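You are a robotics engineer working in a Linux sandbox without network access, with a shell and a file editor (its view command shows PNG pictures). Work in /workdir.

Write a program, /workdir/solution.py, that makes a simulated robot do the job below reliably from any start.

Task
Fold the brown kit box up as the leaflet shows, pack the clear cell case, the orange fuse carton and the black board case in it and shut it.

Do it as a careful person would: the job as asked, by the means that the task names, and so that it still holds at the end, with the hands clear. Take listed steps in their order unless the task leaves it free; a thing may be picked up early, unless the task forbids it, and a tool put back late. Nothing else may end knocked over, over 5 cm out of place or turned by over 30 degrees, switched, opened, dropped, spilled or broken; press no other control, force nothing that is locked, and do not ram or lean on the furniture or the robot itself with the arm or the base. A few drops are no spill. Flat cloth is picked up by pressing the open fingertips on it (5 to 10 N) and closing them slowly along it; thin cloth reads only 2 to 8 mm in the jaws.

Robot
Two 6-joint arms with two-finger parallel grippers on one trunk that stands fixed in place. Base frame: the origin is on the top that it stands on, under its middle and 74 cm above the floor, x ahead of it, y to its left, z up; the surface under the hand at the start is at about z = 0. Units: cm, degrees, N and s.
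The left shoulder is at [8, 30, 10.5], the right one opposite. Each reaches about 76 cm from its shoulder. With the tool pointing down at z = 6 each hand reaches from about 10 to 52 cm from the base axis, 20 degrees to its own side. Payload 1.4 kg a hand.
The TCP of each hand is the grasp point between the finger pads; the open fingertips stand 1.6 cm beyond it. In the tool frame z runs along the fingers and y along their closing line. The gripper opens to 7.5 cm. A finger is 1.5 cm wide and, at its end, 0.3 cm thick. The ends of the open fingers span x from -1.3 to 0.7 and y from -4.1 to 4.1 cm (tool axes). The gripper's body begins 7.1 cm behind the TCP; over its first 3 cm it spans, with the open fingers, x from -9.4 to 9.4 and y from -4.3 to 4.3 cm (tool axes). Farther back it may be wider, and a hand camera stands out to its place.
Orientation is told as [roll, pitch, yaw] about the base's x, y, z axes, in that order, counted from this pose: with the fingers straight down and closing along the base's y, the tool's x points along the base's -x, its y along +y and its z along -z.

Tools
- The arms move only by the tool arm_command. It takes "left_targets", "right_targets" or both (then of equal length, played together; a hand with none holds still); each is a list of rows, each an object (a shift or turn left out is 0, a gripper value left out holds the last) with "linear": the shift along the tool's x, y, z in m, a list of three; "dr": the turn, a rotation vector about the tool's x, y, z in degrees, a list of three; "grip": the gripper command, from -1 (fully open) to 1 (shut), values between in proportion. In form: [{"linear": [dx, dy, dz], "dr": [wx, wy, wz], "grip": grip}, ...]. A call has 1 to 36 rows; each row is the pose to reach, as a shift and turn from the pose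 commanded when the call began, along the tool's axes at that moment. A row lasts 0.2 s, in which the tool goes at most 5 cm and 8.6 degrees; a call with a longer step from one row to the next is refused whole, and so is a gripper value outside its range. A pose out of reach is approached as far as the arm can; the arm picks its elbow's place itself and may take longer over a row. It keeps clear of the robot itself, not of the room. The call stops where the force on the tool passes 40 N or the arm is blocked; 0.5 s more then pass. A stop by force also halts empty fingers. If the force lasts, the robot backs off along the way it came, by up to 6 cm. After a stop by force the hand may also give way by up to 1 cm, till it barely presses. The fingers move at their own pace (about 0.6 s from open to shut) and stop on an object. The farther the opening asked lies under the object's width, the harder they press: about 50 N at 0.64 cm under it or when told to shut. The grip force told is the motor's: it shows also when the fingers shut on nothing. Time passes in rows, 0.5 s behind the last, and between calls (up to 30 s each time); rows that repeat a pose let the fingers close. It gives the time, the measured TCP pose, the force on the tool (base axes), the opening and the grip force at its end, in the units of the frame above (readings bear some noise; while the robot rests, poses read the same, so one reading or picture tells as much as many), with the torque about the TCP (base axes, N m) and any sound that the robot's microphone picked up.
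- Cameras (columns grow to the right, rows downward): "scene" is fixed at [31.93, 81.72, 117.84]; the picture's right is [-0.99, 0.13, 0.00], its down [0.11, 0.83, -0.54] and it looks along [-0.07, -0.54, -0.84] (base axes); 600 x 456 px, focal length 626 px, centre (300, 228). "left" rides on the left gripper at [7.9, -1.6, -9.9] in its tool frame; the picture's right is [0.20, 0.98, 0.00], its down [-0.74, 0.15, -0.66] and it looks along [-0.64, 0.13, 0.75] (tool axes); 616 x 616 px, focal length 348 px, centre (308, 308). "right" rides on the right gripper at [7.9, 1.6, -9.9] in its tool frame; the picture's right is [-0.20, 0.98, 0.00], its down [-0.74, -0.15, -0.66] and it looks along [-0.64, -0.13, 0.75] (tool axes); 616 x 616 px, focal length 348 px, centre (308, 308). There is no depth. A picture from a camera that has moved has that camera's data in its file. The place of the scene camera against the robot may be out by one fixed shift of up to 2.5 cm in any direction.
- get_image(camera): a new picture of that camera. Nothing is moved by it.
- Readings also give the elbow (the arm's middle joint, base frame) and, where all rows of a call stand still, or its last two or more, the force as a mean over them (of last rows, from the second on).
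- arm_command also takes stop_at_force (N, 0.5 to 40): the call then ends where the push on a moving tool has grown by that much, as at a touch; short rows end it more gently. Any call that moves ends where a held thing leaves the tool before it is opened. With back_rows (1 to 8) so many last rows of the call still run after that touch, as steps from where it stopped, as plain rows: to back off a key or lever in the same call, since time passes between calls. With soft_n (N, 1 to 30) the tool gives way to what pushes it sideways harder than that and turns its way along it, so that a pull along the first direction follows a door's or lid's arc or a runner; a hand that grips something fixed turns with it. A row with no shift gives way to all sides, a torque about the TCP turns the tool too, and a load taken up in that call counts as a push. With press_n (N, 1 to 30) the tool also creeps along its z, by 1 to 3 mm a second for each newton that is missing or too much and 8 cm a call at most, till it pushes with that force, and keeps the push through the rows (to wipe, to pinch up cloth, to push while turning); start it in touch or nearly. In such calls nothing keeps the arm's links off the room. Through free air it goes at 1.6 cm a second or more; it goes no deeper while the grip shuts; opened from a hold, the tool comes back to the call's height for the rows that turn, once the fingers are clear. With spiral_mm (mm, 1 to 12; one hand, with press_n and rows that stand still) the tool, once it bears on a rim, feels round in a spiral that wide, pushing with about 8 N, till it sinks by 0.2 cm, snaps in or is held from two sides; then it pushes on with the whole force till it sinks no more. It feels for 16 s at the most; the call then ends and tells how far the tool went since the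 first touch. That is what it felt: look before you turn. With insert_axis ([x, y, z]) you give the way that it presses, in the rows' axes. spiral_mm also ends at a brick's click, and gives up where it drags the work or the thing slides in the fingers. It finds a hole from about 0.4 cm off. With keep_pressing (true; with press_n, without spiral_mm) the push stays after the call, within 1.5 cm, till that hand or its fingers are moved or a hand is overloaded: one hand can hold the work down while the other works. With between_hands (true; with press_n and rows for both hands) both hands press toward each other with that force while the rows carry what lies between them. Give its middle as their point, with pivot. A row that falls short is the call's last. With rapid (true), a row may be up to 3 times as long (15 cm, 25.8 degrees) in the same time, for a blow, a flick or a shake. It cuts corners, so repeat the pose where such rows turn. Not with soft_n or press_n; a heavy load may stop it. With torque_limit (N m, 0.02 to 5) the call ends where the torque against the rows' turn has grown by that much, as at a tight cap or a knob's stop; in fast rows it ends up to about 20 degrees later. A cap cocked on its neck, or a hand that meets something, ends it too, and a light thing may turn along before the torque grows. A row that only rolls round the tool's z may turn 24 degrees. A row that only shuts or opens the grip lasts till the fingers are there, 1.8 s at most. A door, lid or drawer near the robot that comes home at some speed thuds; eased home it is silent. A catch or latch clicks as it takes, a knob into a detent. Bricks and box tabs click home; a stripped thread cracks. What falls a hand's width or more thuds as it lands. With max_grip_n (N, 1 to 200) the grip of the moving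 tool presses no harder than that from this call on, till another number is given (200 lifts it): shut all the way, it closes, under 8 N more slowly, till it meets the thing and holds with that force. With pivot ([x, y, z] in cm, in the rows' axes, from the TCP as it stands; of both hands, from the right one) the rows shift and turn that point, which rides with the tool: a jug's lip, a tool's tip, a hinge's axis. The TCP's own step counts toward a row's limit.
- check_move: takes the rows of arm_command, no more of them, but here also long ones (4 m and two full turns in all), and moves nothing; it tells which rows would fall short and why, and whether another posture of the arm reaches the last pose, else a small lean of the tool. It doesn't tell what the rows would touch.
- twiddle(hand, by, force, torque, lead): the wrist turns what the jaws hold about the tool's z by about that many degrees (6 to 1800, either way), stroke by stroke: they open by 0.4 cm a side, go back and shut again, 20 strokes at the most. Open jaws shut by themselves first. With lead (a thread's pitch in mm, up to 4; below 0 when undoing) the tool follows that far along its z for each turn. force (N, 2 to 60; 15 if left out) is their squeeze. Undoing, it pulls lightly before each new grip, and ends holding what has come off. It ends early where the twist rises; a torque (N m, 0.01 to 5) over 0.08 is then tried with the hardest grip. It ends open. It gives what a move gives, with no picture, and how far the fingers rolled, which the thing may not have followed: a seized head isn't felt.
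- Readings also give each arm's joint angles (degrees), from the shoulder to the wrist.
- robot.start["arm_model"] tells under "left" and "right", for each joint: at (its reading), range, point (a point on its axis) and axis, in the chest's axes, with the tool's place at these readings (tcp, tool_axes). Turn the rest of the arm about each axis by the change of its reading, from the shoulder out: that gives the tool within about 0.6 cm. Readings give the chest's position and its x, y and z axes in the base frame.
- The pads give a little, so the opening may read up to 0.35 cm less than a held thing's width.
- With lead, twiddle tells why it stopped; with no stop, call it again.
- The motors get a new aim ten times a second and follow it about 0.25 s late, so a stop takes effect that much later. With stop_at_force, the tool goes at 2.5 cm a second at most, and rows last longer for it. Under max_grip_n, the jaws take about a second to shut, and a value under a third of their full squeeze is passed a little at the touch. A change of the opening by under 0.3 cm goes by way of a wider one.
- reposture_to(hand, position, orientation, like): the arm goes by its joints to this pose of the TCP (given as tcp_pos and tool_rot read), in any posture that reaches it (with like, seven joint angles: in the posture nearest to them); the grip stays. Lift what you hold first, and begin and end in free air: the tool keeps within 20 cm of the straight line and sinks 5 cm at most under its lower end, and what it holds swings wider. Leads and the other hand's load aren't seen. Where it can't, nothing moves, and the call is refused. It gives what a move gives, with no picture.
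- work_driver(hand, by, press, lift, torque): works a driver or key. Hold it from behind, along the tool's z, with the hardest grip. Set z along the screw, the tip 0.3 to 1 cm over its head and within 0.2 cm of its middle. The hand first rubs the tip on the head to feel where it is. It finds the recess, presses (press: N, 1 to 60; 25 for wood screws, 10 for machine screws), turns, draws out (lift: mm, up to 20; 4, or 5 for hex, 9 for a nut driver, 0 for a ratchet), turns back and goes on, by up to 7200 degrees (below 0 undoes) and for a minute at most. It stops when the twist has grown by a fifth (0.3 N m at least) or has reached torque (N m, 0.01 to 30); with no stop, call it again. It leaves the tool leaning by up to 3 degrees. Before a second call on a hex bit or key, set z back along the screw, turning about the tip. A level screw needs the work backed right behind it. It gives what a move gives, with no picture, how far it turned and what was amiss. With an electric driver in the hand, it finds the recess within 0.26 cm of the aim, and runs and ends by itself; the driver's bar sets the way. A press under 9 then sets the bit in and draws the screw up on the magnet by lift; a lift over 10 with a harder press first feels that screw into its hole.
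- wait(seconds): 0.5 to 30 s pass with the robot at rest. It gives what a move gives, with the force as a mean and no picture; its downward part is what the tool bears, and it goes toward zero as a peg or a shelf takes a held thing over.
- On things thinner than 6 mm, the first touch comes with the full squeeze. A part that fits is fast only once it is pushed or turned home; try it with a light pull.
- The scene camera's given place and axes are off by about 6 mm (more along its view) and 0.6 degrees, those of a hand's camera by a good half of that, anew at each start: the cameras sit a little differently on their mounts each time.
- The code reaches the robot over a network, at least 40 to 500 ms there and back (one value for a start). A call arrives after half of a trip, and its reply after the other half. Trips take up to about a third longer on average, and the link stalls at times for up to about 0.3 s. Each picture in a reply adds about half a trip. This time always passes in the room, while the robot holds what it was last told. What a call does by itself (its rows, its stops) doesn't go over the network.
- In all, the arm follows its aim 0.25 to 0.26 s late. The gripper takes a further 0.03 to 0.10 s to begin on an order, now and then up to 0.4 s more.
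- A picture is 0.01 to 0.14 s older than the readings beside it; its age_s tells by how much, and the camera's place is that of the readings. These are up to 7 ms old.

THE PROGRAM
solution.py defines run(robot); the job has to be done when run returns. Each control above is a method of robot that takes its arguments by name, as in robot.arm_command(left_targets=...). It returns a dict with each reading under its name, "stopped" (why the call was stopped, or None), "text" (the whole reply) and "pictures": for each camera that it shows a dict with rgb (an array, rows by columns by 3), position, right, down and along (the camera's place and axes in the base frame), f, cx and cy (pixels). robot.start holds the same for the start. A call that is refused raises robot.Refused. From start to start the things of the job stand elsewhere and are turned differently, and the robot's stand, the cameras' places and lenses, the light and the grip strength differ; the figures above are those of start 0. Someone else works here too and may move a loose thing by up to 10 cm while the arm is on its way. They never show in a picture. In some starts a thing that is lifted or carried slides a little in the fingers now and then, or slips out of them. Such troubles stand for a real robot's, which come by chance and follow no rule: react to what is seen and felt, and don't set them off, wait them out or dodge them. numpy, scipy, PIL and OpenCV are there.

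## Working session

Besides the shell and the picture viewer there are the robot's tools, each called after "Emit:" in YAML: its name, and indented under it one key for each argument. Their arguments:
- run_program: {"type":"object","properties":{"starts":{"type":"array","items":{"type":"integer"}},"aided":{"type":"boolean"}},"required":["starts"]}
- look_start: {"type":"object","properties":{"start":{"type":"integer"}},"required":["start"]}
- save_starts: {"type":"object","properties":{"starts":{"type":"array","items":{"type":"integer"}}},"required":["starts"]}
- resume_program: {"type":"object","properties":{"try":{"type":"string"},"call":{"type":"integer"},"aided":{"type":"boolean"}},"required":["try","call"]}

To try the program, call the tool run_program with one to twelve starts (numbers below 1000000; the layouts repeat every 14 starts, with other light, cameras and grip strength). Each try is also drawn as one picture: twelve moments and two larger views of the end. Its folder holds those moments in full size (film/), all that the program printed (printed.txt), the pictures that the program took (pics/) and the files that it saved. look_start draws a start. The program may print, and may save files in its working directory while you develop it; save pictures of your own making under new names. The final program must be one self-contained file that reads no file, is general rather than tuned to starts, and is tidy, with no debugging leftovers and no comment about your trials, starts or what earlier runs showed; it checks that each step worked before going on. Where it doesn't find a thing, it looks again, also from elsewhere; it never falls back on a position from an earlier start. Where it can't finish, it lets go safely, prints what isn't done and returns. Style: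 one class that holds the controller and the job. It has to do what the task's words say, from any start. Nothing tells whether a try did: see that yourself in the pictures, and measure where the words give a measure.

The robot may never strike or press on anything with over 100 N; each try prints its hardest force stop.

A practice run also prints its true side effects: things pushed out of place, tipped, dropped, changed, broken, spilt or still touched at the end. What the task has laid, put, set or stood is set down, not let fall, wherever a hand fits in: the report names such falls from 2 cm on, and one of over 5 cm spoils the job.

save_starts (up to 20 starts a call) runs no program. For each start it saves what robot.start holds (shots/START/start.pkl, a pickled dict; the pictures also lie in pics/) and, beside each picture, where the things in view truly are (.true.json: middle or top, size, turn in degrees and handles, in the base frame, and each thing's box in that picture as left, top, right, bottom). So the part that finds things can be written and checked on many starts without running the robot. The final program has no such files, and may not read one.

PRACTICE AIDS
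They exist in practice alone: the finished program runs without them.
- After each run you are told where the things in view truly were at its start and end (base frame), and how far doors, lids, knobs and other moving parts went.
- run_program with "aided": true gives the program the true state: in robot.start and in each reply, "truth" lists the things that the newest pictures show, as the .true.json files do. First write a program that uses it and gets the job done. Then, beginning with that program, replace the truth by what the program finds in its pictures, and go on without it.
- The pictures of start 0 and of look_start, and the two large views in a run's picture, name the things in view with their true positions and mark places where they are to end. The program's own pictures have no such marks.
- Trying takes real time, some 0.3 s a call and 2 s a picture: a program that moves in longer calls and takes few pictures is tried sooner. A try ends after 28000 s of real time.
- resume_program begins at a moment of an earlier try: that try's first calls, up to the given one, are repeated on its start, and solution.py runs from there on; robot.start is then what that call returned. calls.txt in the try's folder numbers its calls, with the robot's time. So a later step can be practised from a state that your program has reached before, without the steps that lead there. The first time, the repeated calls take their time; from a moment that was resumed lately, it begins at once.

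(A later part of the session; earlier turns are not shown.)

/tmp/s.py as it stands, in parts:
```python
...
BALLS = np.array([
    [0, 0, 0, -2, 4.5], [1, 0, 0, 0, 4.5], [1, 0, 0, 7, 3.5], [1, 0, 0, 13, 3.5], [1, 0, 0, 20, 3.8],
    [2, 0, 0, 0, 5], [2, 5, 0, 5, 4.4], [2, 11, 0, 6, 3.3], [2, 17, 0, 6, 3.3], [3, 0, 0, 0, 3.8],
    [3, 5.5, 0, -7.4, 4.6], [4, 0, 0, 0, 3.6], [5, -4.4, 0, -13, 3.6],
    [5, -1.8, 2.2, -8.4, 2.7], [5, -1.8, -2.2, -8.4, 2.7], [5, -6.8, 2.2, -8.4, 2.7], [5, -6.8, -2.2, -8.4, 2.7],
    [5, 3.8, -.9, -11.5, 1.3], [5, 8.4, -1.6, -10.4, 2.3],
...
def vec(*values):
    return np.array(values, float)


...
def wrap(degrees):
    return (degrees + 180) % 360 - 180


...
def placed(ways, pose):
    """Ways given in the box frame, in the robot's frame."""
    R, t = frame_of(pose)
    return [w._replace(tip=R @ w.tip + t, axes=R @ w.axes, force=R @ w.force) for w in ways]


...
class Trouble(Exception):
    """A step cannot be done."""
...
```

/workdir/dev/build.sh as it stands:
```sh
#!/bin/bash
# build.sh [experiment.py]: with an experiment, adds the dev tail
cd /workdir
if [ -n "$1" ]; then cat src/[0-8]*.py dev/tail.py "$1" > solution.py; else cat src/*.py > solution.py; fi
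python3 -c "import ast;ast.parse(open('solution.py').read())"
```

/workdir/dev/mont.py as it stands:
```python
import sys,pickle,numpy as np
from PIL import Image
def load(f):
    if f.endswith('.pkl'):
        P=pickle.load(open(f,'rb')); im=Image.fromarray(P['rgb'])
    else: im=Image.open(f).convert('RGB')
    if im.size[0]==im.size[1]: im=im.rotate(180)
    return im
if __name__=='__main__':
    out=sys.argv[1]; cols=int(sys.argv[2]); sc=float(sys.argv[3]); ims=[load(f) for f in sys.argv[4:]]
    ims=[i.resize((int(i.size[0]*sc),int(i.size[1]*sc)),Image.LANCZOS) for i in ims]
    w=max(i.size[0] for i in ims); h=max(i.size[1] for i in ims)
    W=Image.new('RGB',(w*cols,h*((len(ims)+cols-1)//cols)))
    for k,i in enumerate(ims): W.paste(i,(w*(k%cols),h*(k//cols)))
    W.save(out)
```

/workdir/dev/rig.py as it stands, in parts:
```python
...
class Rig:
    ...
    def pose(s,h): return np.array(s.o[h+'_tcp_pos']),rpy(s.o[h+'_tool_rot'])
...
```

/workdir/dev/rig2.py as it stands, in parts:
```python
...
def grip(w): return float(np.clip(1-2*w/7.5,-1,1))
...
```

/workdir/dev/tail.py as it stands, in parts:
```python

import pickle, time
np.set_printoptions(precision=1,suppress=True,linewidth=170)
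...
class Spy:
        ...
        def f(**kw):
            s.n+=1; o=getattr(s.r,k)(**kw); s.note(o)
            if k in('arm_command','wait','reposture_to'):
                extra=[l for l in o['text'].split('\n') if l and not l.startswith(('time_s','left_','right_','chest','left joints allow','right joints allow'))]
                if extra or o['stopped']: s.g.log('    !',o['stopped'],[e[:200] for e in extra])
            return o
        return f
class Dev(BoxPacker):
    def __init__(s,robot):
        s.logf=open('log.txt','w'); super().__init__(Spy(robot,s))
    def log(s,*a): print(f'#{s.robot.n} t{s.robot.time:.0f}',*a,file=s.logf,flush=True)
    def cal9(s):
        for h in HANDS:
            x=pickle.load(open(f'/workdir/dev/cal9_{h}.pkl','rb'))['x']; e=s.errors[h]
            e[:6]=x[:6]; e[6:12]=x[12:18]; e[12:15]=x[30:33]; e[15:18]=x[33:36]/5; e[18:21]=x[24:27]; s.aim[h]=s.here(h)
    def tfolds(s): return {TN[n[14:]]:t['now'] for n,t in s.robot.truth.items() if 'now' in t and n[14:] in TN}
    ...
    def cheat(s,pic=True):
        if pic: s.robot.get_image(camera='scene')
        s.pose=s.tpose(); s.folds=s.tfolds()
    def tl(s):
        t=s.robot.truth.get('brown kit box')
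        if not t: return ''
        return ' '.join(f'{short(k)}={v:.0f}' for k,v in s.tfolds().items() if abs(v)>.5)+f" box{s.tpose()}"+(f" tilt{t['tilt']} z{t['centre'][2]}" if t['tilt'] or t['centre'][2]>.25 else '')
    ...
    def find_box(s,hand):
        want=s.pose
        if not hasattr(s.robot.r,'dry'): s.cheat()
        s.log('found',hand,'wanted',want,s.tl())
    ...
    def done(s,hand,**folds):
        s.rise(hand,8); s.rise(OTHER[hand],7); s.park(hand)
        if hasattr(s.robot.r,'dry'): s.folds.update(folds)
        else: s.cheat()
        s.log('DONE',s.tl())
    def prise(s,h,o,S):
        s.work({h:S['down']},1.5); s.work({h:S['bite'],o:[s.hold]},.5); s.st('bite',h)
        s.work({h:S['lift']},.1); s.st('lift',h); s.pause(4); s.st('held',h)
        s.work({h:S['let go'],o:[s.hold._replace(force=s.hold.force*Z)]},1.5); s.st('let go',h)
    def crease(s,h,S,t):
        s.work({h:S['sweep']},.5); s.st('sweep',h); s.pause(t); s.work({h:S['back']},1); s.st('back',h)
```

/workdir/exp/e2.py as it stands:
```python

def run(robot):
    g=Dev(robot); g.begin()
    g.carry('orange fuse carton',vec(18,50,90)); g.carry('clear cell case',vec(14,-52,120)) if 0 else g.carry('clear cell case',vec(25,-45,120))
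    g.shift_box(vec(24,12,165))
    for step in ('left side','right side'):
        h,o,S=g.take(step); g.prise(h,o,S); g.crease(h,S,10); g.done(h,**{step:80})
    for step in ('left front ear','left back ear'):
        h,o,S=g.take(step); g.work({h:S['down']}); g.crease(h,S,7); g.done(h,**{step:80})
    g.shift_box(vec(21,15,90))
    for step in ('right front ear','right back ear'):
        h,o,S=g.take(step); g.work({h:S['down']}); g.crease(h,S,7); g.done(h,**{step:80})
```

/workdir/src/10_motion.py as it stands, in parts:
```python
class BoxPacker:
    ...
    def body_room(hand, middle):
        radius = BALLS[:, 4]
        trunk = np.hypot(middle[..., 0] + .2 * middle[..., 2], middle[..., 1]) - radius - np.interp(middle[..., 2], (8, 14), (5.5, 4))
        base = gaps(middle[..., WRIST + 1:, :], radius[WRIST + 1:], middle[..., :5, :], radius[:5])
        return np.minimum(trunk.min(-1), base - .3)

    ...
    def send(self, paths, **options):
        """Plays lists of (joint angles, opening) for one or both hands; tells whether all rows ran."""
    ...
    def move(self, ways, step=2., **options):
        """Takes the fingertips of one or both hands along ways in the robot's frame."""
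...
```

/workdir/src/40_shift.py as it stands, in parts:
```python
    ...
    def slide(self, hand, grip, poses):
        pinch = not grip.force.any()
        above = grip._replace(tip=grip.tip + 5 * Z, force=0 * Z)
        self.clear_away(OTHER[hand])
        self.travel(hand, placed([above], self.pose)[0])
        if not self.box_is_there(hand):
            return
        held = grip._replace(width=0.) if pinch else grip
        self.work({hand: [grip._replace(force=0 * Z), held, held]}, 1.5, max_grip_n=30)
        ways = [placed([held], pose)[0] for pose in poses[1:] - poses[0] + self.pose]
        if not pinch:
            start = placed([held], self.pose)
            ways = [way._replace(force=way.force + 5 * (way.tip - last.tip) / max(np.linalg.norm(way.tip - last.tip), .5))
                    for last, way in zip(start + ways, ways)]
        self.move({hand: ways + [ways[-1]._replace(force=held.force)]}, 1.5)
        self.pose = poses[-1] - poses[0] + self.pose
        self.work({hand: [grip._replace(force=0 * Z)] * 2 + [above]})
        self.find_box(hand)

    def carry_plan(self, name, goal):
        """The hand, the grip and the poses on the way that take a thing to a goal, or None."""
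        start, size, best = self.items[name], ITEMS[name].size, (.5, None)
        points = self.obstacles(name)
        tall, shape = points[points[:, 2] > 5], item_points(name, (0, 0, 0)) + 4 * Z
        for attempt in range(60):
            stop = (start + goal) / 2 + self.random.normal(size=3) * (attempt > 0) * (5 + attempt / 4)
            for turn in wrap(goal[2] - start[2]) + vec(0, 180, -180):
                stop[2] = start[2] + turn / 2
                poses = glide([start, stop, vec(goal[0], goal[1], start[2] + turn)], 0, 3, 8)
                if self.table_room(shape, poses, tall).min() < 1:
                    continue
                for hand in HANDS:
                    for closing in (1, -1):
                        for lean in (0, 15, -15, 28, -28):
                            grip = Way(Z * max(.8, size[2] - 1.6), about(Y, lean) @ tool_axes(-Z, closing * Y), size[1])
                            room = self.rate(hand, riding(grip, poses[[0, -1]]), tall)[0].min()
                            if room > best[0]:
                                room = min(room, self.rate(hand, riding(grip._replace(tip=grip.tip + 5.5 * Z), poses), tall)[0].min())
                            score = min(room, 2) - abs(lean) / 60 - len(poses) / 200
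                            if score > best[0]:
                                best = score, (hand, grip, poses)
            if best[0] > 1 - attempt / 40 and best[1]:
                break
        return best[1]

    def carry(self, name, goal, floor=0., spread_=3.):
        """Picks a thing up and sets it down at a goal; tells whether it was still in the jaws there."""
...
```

```bash
cd /workdir; d=$(ls -d runs/* | tail -1); cut -c1-200 $d/log.txt
```

```text
#13 t32     ! None ['heard: thud']
#17 t51     ! None ["right hand out of reach, approached as far as the arm can: row 1 (row 1: the arm would meet the robot's body; short by 1.8 cm and 0.0 degrees)"]
#18 t52     ! None ["right hand out of reach, approached as far as the arm can: row 1 (row 1: the arm would meet the robot's body; short by 1.5 cm and 1.0 degrees)"]
#25 t91     ! None ['heard: thud, thud']
#26 t93 found right wanted [  24.   12. -195.]  box[  17.3    5.  -143. ]
#26 t93 PLAN left side 1.9 right (array([ 1. , -5.5,  0.3]), array([ 0.3, -0. , -1. ])) 1
#29 t107 hold l [ 0.7 -5.4 -0.1] e[-0.3  0.1 -0.4] F[ 1.  1. 27.] w0.0 |  box[  17.3    5.  -143. ]
#32 t117 bite r [ 4.1 -0.1  4.6] e[  1.1 -10.9   4.3] F[-1.  7. -1.] w4.5 |  box[  17.3    5.  -143. ]
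#33 t123 lift r [ 3.9 -1.7  8.6] e[  0.9 -12.1   6.5] F[ 0.  2. -2.] w4.5 |  box[  17.3    5.  -143. ]
#34 t128 held r [ 3.9 -1.7  8.7] e[  0.9 -12.1   6.5] F[-0.  2. -1.] w4.5 |  box[  17.3    5.  -143. ]
#35 t130 let go r [ 3.3 11.5  0.8] e[ 0.3 -0.3  0.2] F[-1. -4.  2.] w4.5 |  box[  17.3    5.  -143. ]
#36 t135 sweep r [3.6 1.7 3.4] e[ 0.6 -3.4  0.7] F[ 2.  5. -1.] w4.5 |  box[  17.3    5.  -143. ]
#38 t149 back r [3.1 9.2 7.9] e[ 0.1  0.1 -0.1] F[ 0.  1. -4.] w4.5 |  box[  17.3    5.  -143. ]
#41 t160 DONE  box[  17.3    5.  -143. ]
#41 t160 PLAN right side 1.3 left (array([3. , 3. , 0.3]), array([-0.1, -0.2, -1. ])) 1
#44 t176 hold r [ 3.   3.7 -0.6] e[-0.   0.7 -0.9] F[-0.  1. 26.] w0.0 |  box[  17.3    4.9 -143. ]
#47 t182 bite l [ 3.5 -5.7  1. ] e[0.5 5.1 0.7] F[ 2. -2.  2.] w4.5 |  box[  17.3    5.  -143. ]
#48 t188 lift l [ 3.4 -4.3  3.4] e[0.4 6.1 1.2] F[-1. -0. -3.] w4.5 |  box[  17.3    5.  -143. ]
#49 t192 held l [ 3.4 -4.3  3.4] e[0.4 6.1 1.3] F[-1. -0. -3.] w4.5 |  box[  17.3    5.  -143. ]
#50 t195 let go l [  3.  -11.6   0.6] e[ 0.   0.2 -0.1] F[-1.  0.  3.] w4.5 |  box[  17.3    5.  -143. ]
#51 t200 sweep l [ 2.8 -3.3  2.8] e[-0.2  1.8  0. ] F[ 2. -2.  2.] w4.5 |  box[  17.3    5.  -143. ]
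#53 t214 back l [ 3.1 -9.1  8. ] e[ 0.1  0.1 -0. ] F[-1.  1. -2.] w4.5 |  box[  17.3    5.  -143. ]
#56 t222 DONE  box[  17.3    5.  -143. ]
#56 t222 PLAN left front ear 1.9 right (array([ 3. , -4. ,  0.3]), array([ 0. ,  0.3, -1. ])) 0
#59 t235 hold l [ 3.3 -4.1 -0.1] e[ 0.3 -0.1 -0.4] F[ 3.  1. 22.] w0.0 |  box[  17.3    5.  -143. ]
#62 t246 sweep r [-1.6  9.2  1.7] e[ 2.3  2.3 -0.3] F[-3. -7.  0.] w0.0 |  box[  17.3    5.  -143. ]
#64 t256 back r [-7.9  6.7  6.9] e[ 0.3 -0.1 -0.1] F[ 2.  2. -3.] w0.0 |  box[  17.3    5.  -143. ]
#67 t264 DONE  box[  17.3    5.  -143. ]
#67 t264 PLAN left back ear 1.9 right (array([-3. , -4. ,  0.3]), array([ 0.2,  0.1, -1. ])) 0
#69 t270 hold l [-3.4 -4.1 -0.3] e[-0.4 -0.1 -0.6] F[ 2. -2. 22.] w0.0 |  box[  17.3    5.  -143. ]
#72 t284 sweep r [2.3 9.1 1.9] e[-1.6  2.2 -0.1] F[ 1. -6. -1.] w0.0 |  box[  17.3    5.  -143. ]
#74 t295 back r [8.1 6.9 6.7] e[-0.1  0.1 -0.3] F[-1.  1. -3.] w0.0 |  box[  17.3    5.  -143. ]
#77 t306 DONE  box[  17.3    5.  -142. ]
#81 t318 found left wanted [  21.   15. -270.]  box[  17.3    5.  -142. ]
#81 t318 PLAN right front ear 1.2 left (array([-2. ,  5. ,  0.3]), array([ 0.4, -0.2, -0.9])) 0
#84 t331 hold r [-2.5  5.  -0.1] e[-0.5  0.  -0.4] F[ 1.  0. 24.] w0.0 |  box[  17.3    5.  -142. ]
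#87 t344 sweep l [-2.7 -8.2  2.3] e[ 1.2 -1.3  0.3] F[-3. -1. -1.] w0.0 |  box[  17.3    5.  -142. ]
#89 t355 back l [-8.  -6.7  6.8] e[ 0.2  0.1 -0.2] F[-1. -0. -3.] w0.0 |  box[  17.3    5.  -142. ]
#92 t364 DONE  box[  17.3    5.  -142. ]
#92 t364 PLAN right back ear 1.9 left (array([-3. ,  4. ,  0.3]), array([ 0.2, -0.1, -1. ])) 0
#94 t370 hold r [-3.1  4.   0.1] e[-0.1  0.  -0.2] F[-1.  1. 23.] w0.0 |  box[  17.3    5.  -142. ]
#97 t383 sweep l [ 2.1 -9.6  2.8] e[-1.8 -2.8  0.8] F[ 3.  6. -2.] w0.0 |  box[  17.3    5.  -142. ]
#99 t394 back l [ 8.2 -6.8  6.8] e[ 0.  -0.  -0.2] F[-1. -1. -4.] w0.0 |  box[  17.3    5.  -142. ]
#103 t408 DONE  box[  17.3    5.  -142. ]
```

```bash
cd /workdir; d=$(ls -d runs/* | tail -1); python3 dev/mont.py /tmp/m.png 3 0.8 $d/film/0[1-3]*.png; python3 - <<'E'
import cv2,pickle,numpy as np
# top views of the scene pictures with the table's edges
ims=[]
for k in (0,1,3,9,10,12):
    P=pickle.load(open(f'/workdir/shots/{k}/start.pkl','rb'))['pictures']['scene']
    xs,ys=np.meshgrid(np.arange(95,-35,-.4),np.arange(85,-75,-.4),indexing='ij')
    d=np.stack([xs,ys,0*xs],-1)-P['position']; z=d@P['along']
    u=P['cx']+P['f']*(d@P['right'])/z; v=P['cy']+P['f']*(d@P['down'])/z
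    im=cv2.remap(P['rgb'],u.astype('f4'),v.astype('f4'),1)[...,::-1].copy()
    for x in range(-20,90,20):
        for y in range(-60,81,20): cv2.circle(im,(int((85-y)/.4),int((95-x)/.4)),3 if x==0 and y==0 else 1,(0,0,255),-1)
    cv2.putText(im,str(k),(5,20),0,.7,(0,0,255),2); ims.append(im)
cv2.imwrite('/tmp/tops.png',np.vstack([np.hstack(ims[:3]),np.hstack(ims[3:])]))
E
```

```text
(no output)
```

View /tmp/m.png

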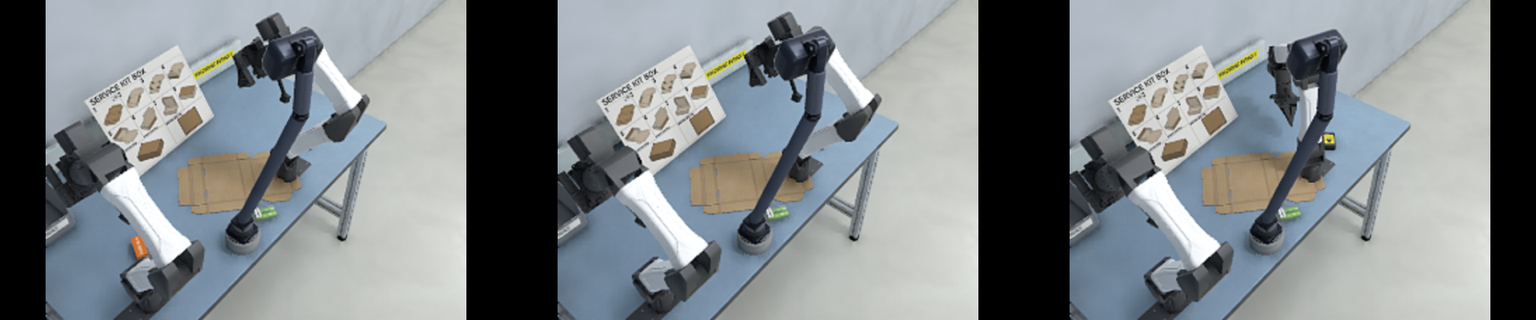

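View /tmp/tops.png

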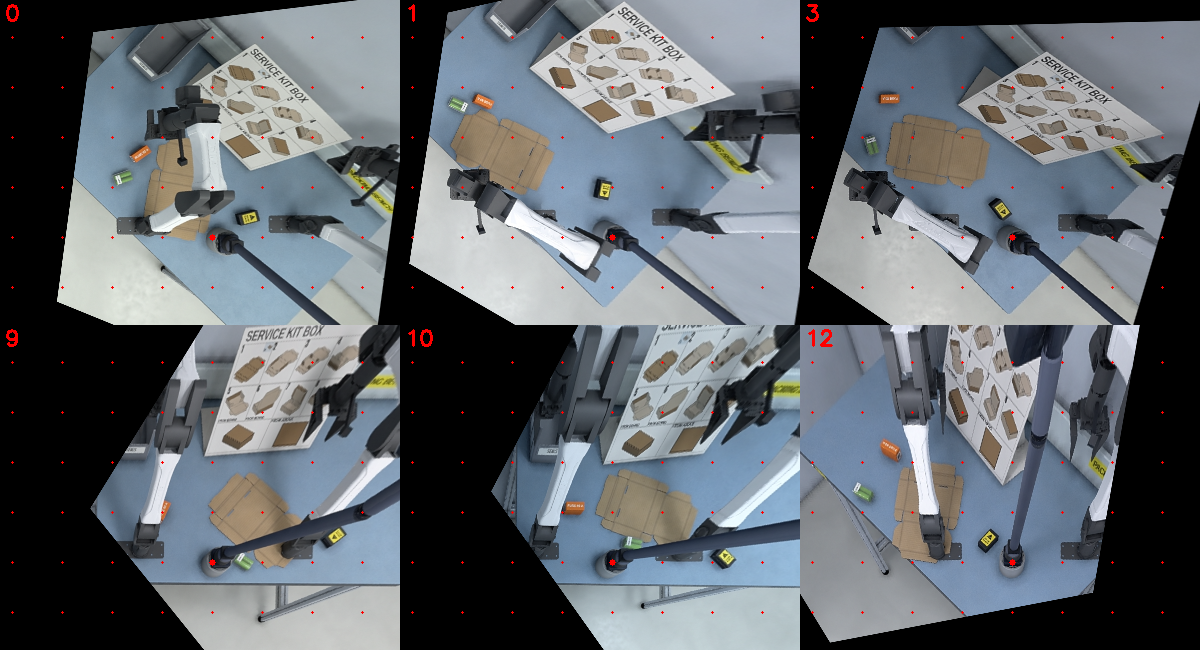

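```bash
cd /workdir
python3 - <<'E'
s=open('src/10_motion.py').read()
s=s.replace("np.hypot(middle[..., 0] + .2 * middle[..., 2], middle[..., 1]) - radius - np.interp(middle[..., 2], (8, 14), (5.5, 4))",
"np.hypot(middle[..., 0] + .3 * np.maximum(height - 5, 0), middle[..., 1]) - radius - np.interp(height, (8, 14), (5.5, 4.5))")
s=s.replace("        radius = BALLS[:, 4]\n        trunk","        radius, height = BALLS[:, 4], middle[..., 2]\n        trunk")
open('src/10_motion.py','w').write(s)
s=open('src/40_shift.py').read()
a=s.index("        ways = [placed([held], pose)[0] for pose in poses[1:]"); b=s.index("    def carry_plan")
s=s[:a]+'''        poses = poses - poses[0] + self.pose
        for first in range(0, len(poses) - 1, 5):
            ways = [placed([held], pose)[0] for pose in poses[first:first + 6]]
            pull = 0 if pinch else 4
            ways = [way._replace(force=way.force + pull * (way.tip - last.tip) / max(np.linalg.norm(way.tip - last.tip), .5))
                    for last, way in zip(ways, ways[1:])]
            moved = self.move({hand: ways + [ways[-1]._replace(force=held.force)]}, 1.5)
            self.pose = expected = poses[first:first + 6][-1]
            self.find_box(hand)
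            if not moved or np.linalg.norm((self.pose - expected)[:2]) > 2 or abs(wrap(self.pose[2] - expected[2])) > 6:
                break
        now = self.aim[hand]._replace(width=grip.width, force=0 * Z)
        self.move({hand: [now, now, now._replace(tip=now.tip + 5 * Z)]})
        self.find_box(hand)

'''+s[b:]
open('src/40_shift.py','w').write(s)
s=open('dev/tail.py').read()
s=s.replace("hasattr(s.robot.r,'dry')","DRY").replace("import pickle, time","import pickle, time, os\nDRY=os.getcwd()=='/tmp/dry'")
s=s.replace("""        if not DRY: s.cheat()
        s.log('found',hand,'wanted',want,s.tl())""","""        if not DRY: s.cheat(False)
        s.log('found',hand,'wanted',want,'is',s.pose)
    def slide(s,hand,grip,poses):
        s.log('slide',hand,grip.tip,grip.axes[:,2],len(poses)); super().slide(hand,grip,poses)""")
s=s.replace("    def log(s,*a): print(","    def log(s,*a): print(")
s=s.replace("        s.logf=open('log.txt','w'); super()","        s.strict=True; s.logf=open('log.txt','w'); super()")
s=s.replace("    def cal9(s):","""    def send(s,paths,**kw):
        ok=super().send(paths,**kw)
        if not ok and s.strict: s.log('FAILED',{h:(p[0][0],p[0][-1]) for h,p in paths.items()},s.tl()); raise Trouble('move failed')
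        return ok
    def cal9(s):""")
s+='''def guarded(f):
    def run(robot):
        try: f(robot)
        except Trouble as e: print('TROUBLE',e); open('log.txt','a').write(f'TROUBLE {e}\\n')
    return run
'''
open('dev/tail.py','w').write(s)
s=open('exp/e2.py').read()
s=s.replace("def run(robot):","@guarded\ndef run(robot):")
s=s.replace("g.carry('orange fuse carton',vec(18,50,90)); g.carry('clear cell case',vec(14,-52,120)) if 0 else g.carry('clear cell case',vec(25,-45,120))","g.carry('clear cell case',vec(22,-48,120)); g.carry('orange fuse carton',vec(32,-42,90))")
s=s.replace("g.prise(h,o,S); g.crease(h,S,10); g.done(h,**{step:80})","g.prise(h,o,S); g.crease(h,S,10); g.done(h,**{step:80})\n        if g.folds[step]<60: return")
open('exp/e2.py','w').write(s)
E
sed -i 's/^class Dev(BoxPacker):/class Dev(BoxPacker):/' dev/tail.py; dev/build.sh exp/e2.py; export OMP_NUM_THREADS=1; time python3 dev/dry.py 9 2>&1 | tail -5; grep -E 'PLAN|slide' /tmp/dry/log.txt | cut -c1-150 | tail -9
```

```text
TROUBLE no hand can carry the orange fuse carton
real	0m6.007s
user	0m5.903s
sys	0m0.068s
```

```bash
cd /workdir && sed -i "s/g.carry('orange fuse carton',vec(32,-42,90))/g.carry('orange fuse carton',vec(30,9,60)); g.carry('orange fuse carton',vec(32,-42,90))/" exp/e2.py; dev/build.sh exp/e2.py; export OMP_NUM_THREADS=1; time python3 dev/dry.py 9 2>&1 | tail -5; grep -E 'PLAN|slide' /tmp/dry/log.txt | cut -c1-150 | tail -9
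```

```text
#28 t85 slide right [ 0.  11.   0.3] [ 0.  0. -1.] 29
#38 t112 PLAN left side 1.9 right (array([ 1. , -5.5,  0.3]), array([ 0.3, -0. , -1. ])) 1
#53 t174 PLAN right side 1.3 left (array([3. , 3. , 0.3]), array([-0.1, -0.2, -1. ])) 1
#68 t231 PLAN left front ear 1.9 right (array([ 3. , -4. ,  0.3]), array([ 0. ,  0.3, -1. ])) 0
#79 t270 PLAN left back ear 1.8 right (array([-3. , -4. ,  0.3]), array([ 0.2,  0.1, -1. ])) 0
#89 t309 slide left [ 0.  -9.3  1.7] [ 0.  0. -1.] 17
#96 t320 PLAN right front ear 1.2 left (array([-2. ,  5. ,  0.3]), array([ 0.4, -0.2, -0.9])) 0
#107 t363 PLAN right back ear 1.9 left (array([-3. ,  4. ,  0.3]), array([ 0.2, -0.1, -1. ])) 0
real	0m5.890s
user	0m5.043s
sys	0m0.829s
```

Emit:
run_program:
  starts: [9]
  aided: true

```text
start 9: the program ran to its end; ended at 24 s after 10 calls; force stops 0; side effects: none; picture: runs/026_start9/film.png
truly, at the start (base frame, cm): brown kit box middle [20.9, -14.1, 0.2], turned 139.0 degrees; clear cell case middle [0.9, -11.5, 1.2], turned 148.0 degrees; brown kit box inside top [20.8, -14.3, 0.3], turned 139.0 degrees; orange fuse carton middle [20.2, 21.5, 1.4], turned -114.0 degrees; black board case middle [10.8, -47.2, 1.1], turned 38.0 degrees; parts bin middle [53.5, 35.0, 6.3], turned -90.0 degrees; brown kit box left side middle [29.2, -21.5, 0.2], turned to 0.0 degrees (shut 90.0, open 0.0); brown kit box left front ear middle [34.8, -15.1, 0.2], turned to 0.0 degrees (shut 90.0, open 0.0); brown kit box left back ear middle [23.7, -27.7, 0.2], turned to 0.0 degrees (shut 90.0, open 0.0); leaflet middle [54.7, -15.6, 13.3], turned -85.0 degrees; brown kit box left lid wing middle [17.6, -33.2, 0.2], turned to 0.0 degrees (shut 90.0, open 0.0); brown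 kit box front wall middle [26.4, -7.8, 0.2], turned to -0.0 degrees (shut 90.0, open 0.0); brown kit box back wall middle [15.3, -20.4, 0.2], turned to -0.0 degrees (shut 90.0, open 0.0); brown kit box wall top middle [27.9, -6.1, 0.2], turned to -0.0 degrees (shut 90.0, open 0.0); brown kit box inner wall middle [29.4, -4.4, 0.2], turned to 0.0 degrees (shut 90.0, open 0.0); brown kit box lid middle [10.2, -26.3, 0.2], turned to -0.0 degrees (shut 90.0, open 0.0)
truly, at the end (base frame, cm): brown kit box middle [20.9, -14.1, 0.2], turned 139.0 degrees; clear cell case middle [0.9, -11.5, 1.2], turned 148.0 degrees; brown kit box inside top [20.8, -14.3, 0.3], turned 139.0 degrees; orange fuse carton middle [20.2, 21.5, 1.4], turned -114.0 degrees; brown kit box right back ear middle [7.1, -13.1, 0.2], turned to 0.0 degrees (shut 90.0, open 0.0); brown kit box right lid wing middle [2.4, -19.8, 0.2], turned to 0.0 degrees (shut 90.0, open 0.0); brown kit box right side middle [12.5, -6.8, 0.2], turned to 0.0 degrees (shut 90.0, open 0.0); brown kit box back wall middle [15.3, -20.4, 0.2], turned to -0.0 degrees (shut 90.0, open 0.0); brown kit box lid middle [10.2, -26.3, 0.2], turned to -0.0 degrees (shut 90.0, open 0.0); brown kit box right front ear middle [18.1, -0.4, 0.2], turned to 0.0 degrees (shut 90.0, open 0.0); brown kit box front wall middle [26.4, -7.8, 0.2], turned to -0.0 degrees (shut 90.0, open 0.0); brown kit box left lid wing middle [17.6, -33.2, 0.2], turned to 0.0 degrees (shut 90.0, open 0.0); brown kit box wall top middle [27.9, -6.1, 0.2], turned to -0.0 degrees (shut 90.0, open 0.0); brown kit box left back ear middle [23.7, -27.7, 0.2], turned to 0.0 degrees (shut 90.0, open 0.0); brown kit box inner wall middle [29.4, -4.4, 0.2], turned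 to 0.0 degrees (shut 90.0, open 0.0); brown kit box left side middle [29.2, -21.5, 0.2], turned to 0.0 degrees (shut 90.0, open 0.0)
truly, parts that move: brown kit box left side turns from 90 (shut) to 0 (open) degrees: 0 at the start, 0 to 0 on the way, 0 at the end; brown kit box left front ear turns from 90 (shut) to 0 (open) degrees: 0 at the start, 0 to 0 on the way, 0 at the end; brown kit box left back ear turns from 90 (shut) to 0 (open) degrees: 0 at the start, 0 to 0 on the way, 0 at the end; brown kit box left lid wing turns from 90 (shut) to 0 (open) degrees: 0 at the start, 0 to 0 on the way, 0 at the end; brown kit box front wall turns from 90 (shut) to 0 (open) degrees: -0 at the start, -0 to -0 on the way, -0 at the end; brown kit box back wall turns from 90 (shut) to 0 (open) degrees: -0 at the start, -0 to -0 on the way, -0 at the end; brown kit box wall top turns from 90 (shut) to 0 (open) degrees: -0 at the start, -0 to -0 on the way, -0 at the end; brown kit box inner wall turns from 90 (shut) to 0 (open) degrees: 0 at the start, 0 to 0 on the way, 0 at the end
TROUBLE move failed
```

```bash
cd /workdir; d=$(ls -d runs/* | tail -1); cut -c1-200 $d/log.txt
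```

```text
#10 t24     ! None ["right hand out of reach, approached as far as the arm can: row 1 (row 1: the arm would meet the robot's body; short by 1.8 cm and 0.0 degrees)"]
#10 t24 FAILED {'right': (array([ 129.1,  -30.1,  145.2,   62.9,  103.9, -107.3]), array([ 129.3,  -26.7,  152.3,   52.4,  103.9, -106.5]))}  box[  20.9  -14.1 -131. ]
TROUBLE move failed
```

```bash
cd /workdir; ls; ls src dev exp; wc -l src/* dev/tail.py exp/*
```

```text
build.py
dev
exp
pics
runs
shots
solution.py
src
start0
tab.py
dev:
D9.pkl
E9.pkl
__pycache__
build.sh
cal9_left.pkl
cal9_right.pkl
dry.py
flat.py
kin.py
kp.py
load.py
mont.py
ops.py
rig.py
rig2.py
t1.py
t2.py
t3.py
t4.py
t5.py
tail.py
top.py

exp:
e1.py
e2.py

src:
00_head.py
05_box.py
10_motion.py
20_plans.py
40_shift.py
  174 src/00_head.py
  235 src/05_box.py
  232 src/10_motion.py
   73 src/20_plans.py
  136 src/40_shift.py
   91 dev/tail.py
   27 exp/e1.py
   14 exp/e2.py
  982 total
```

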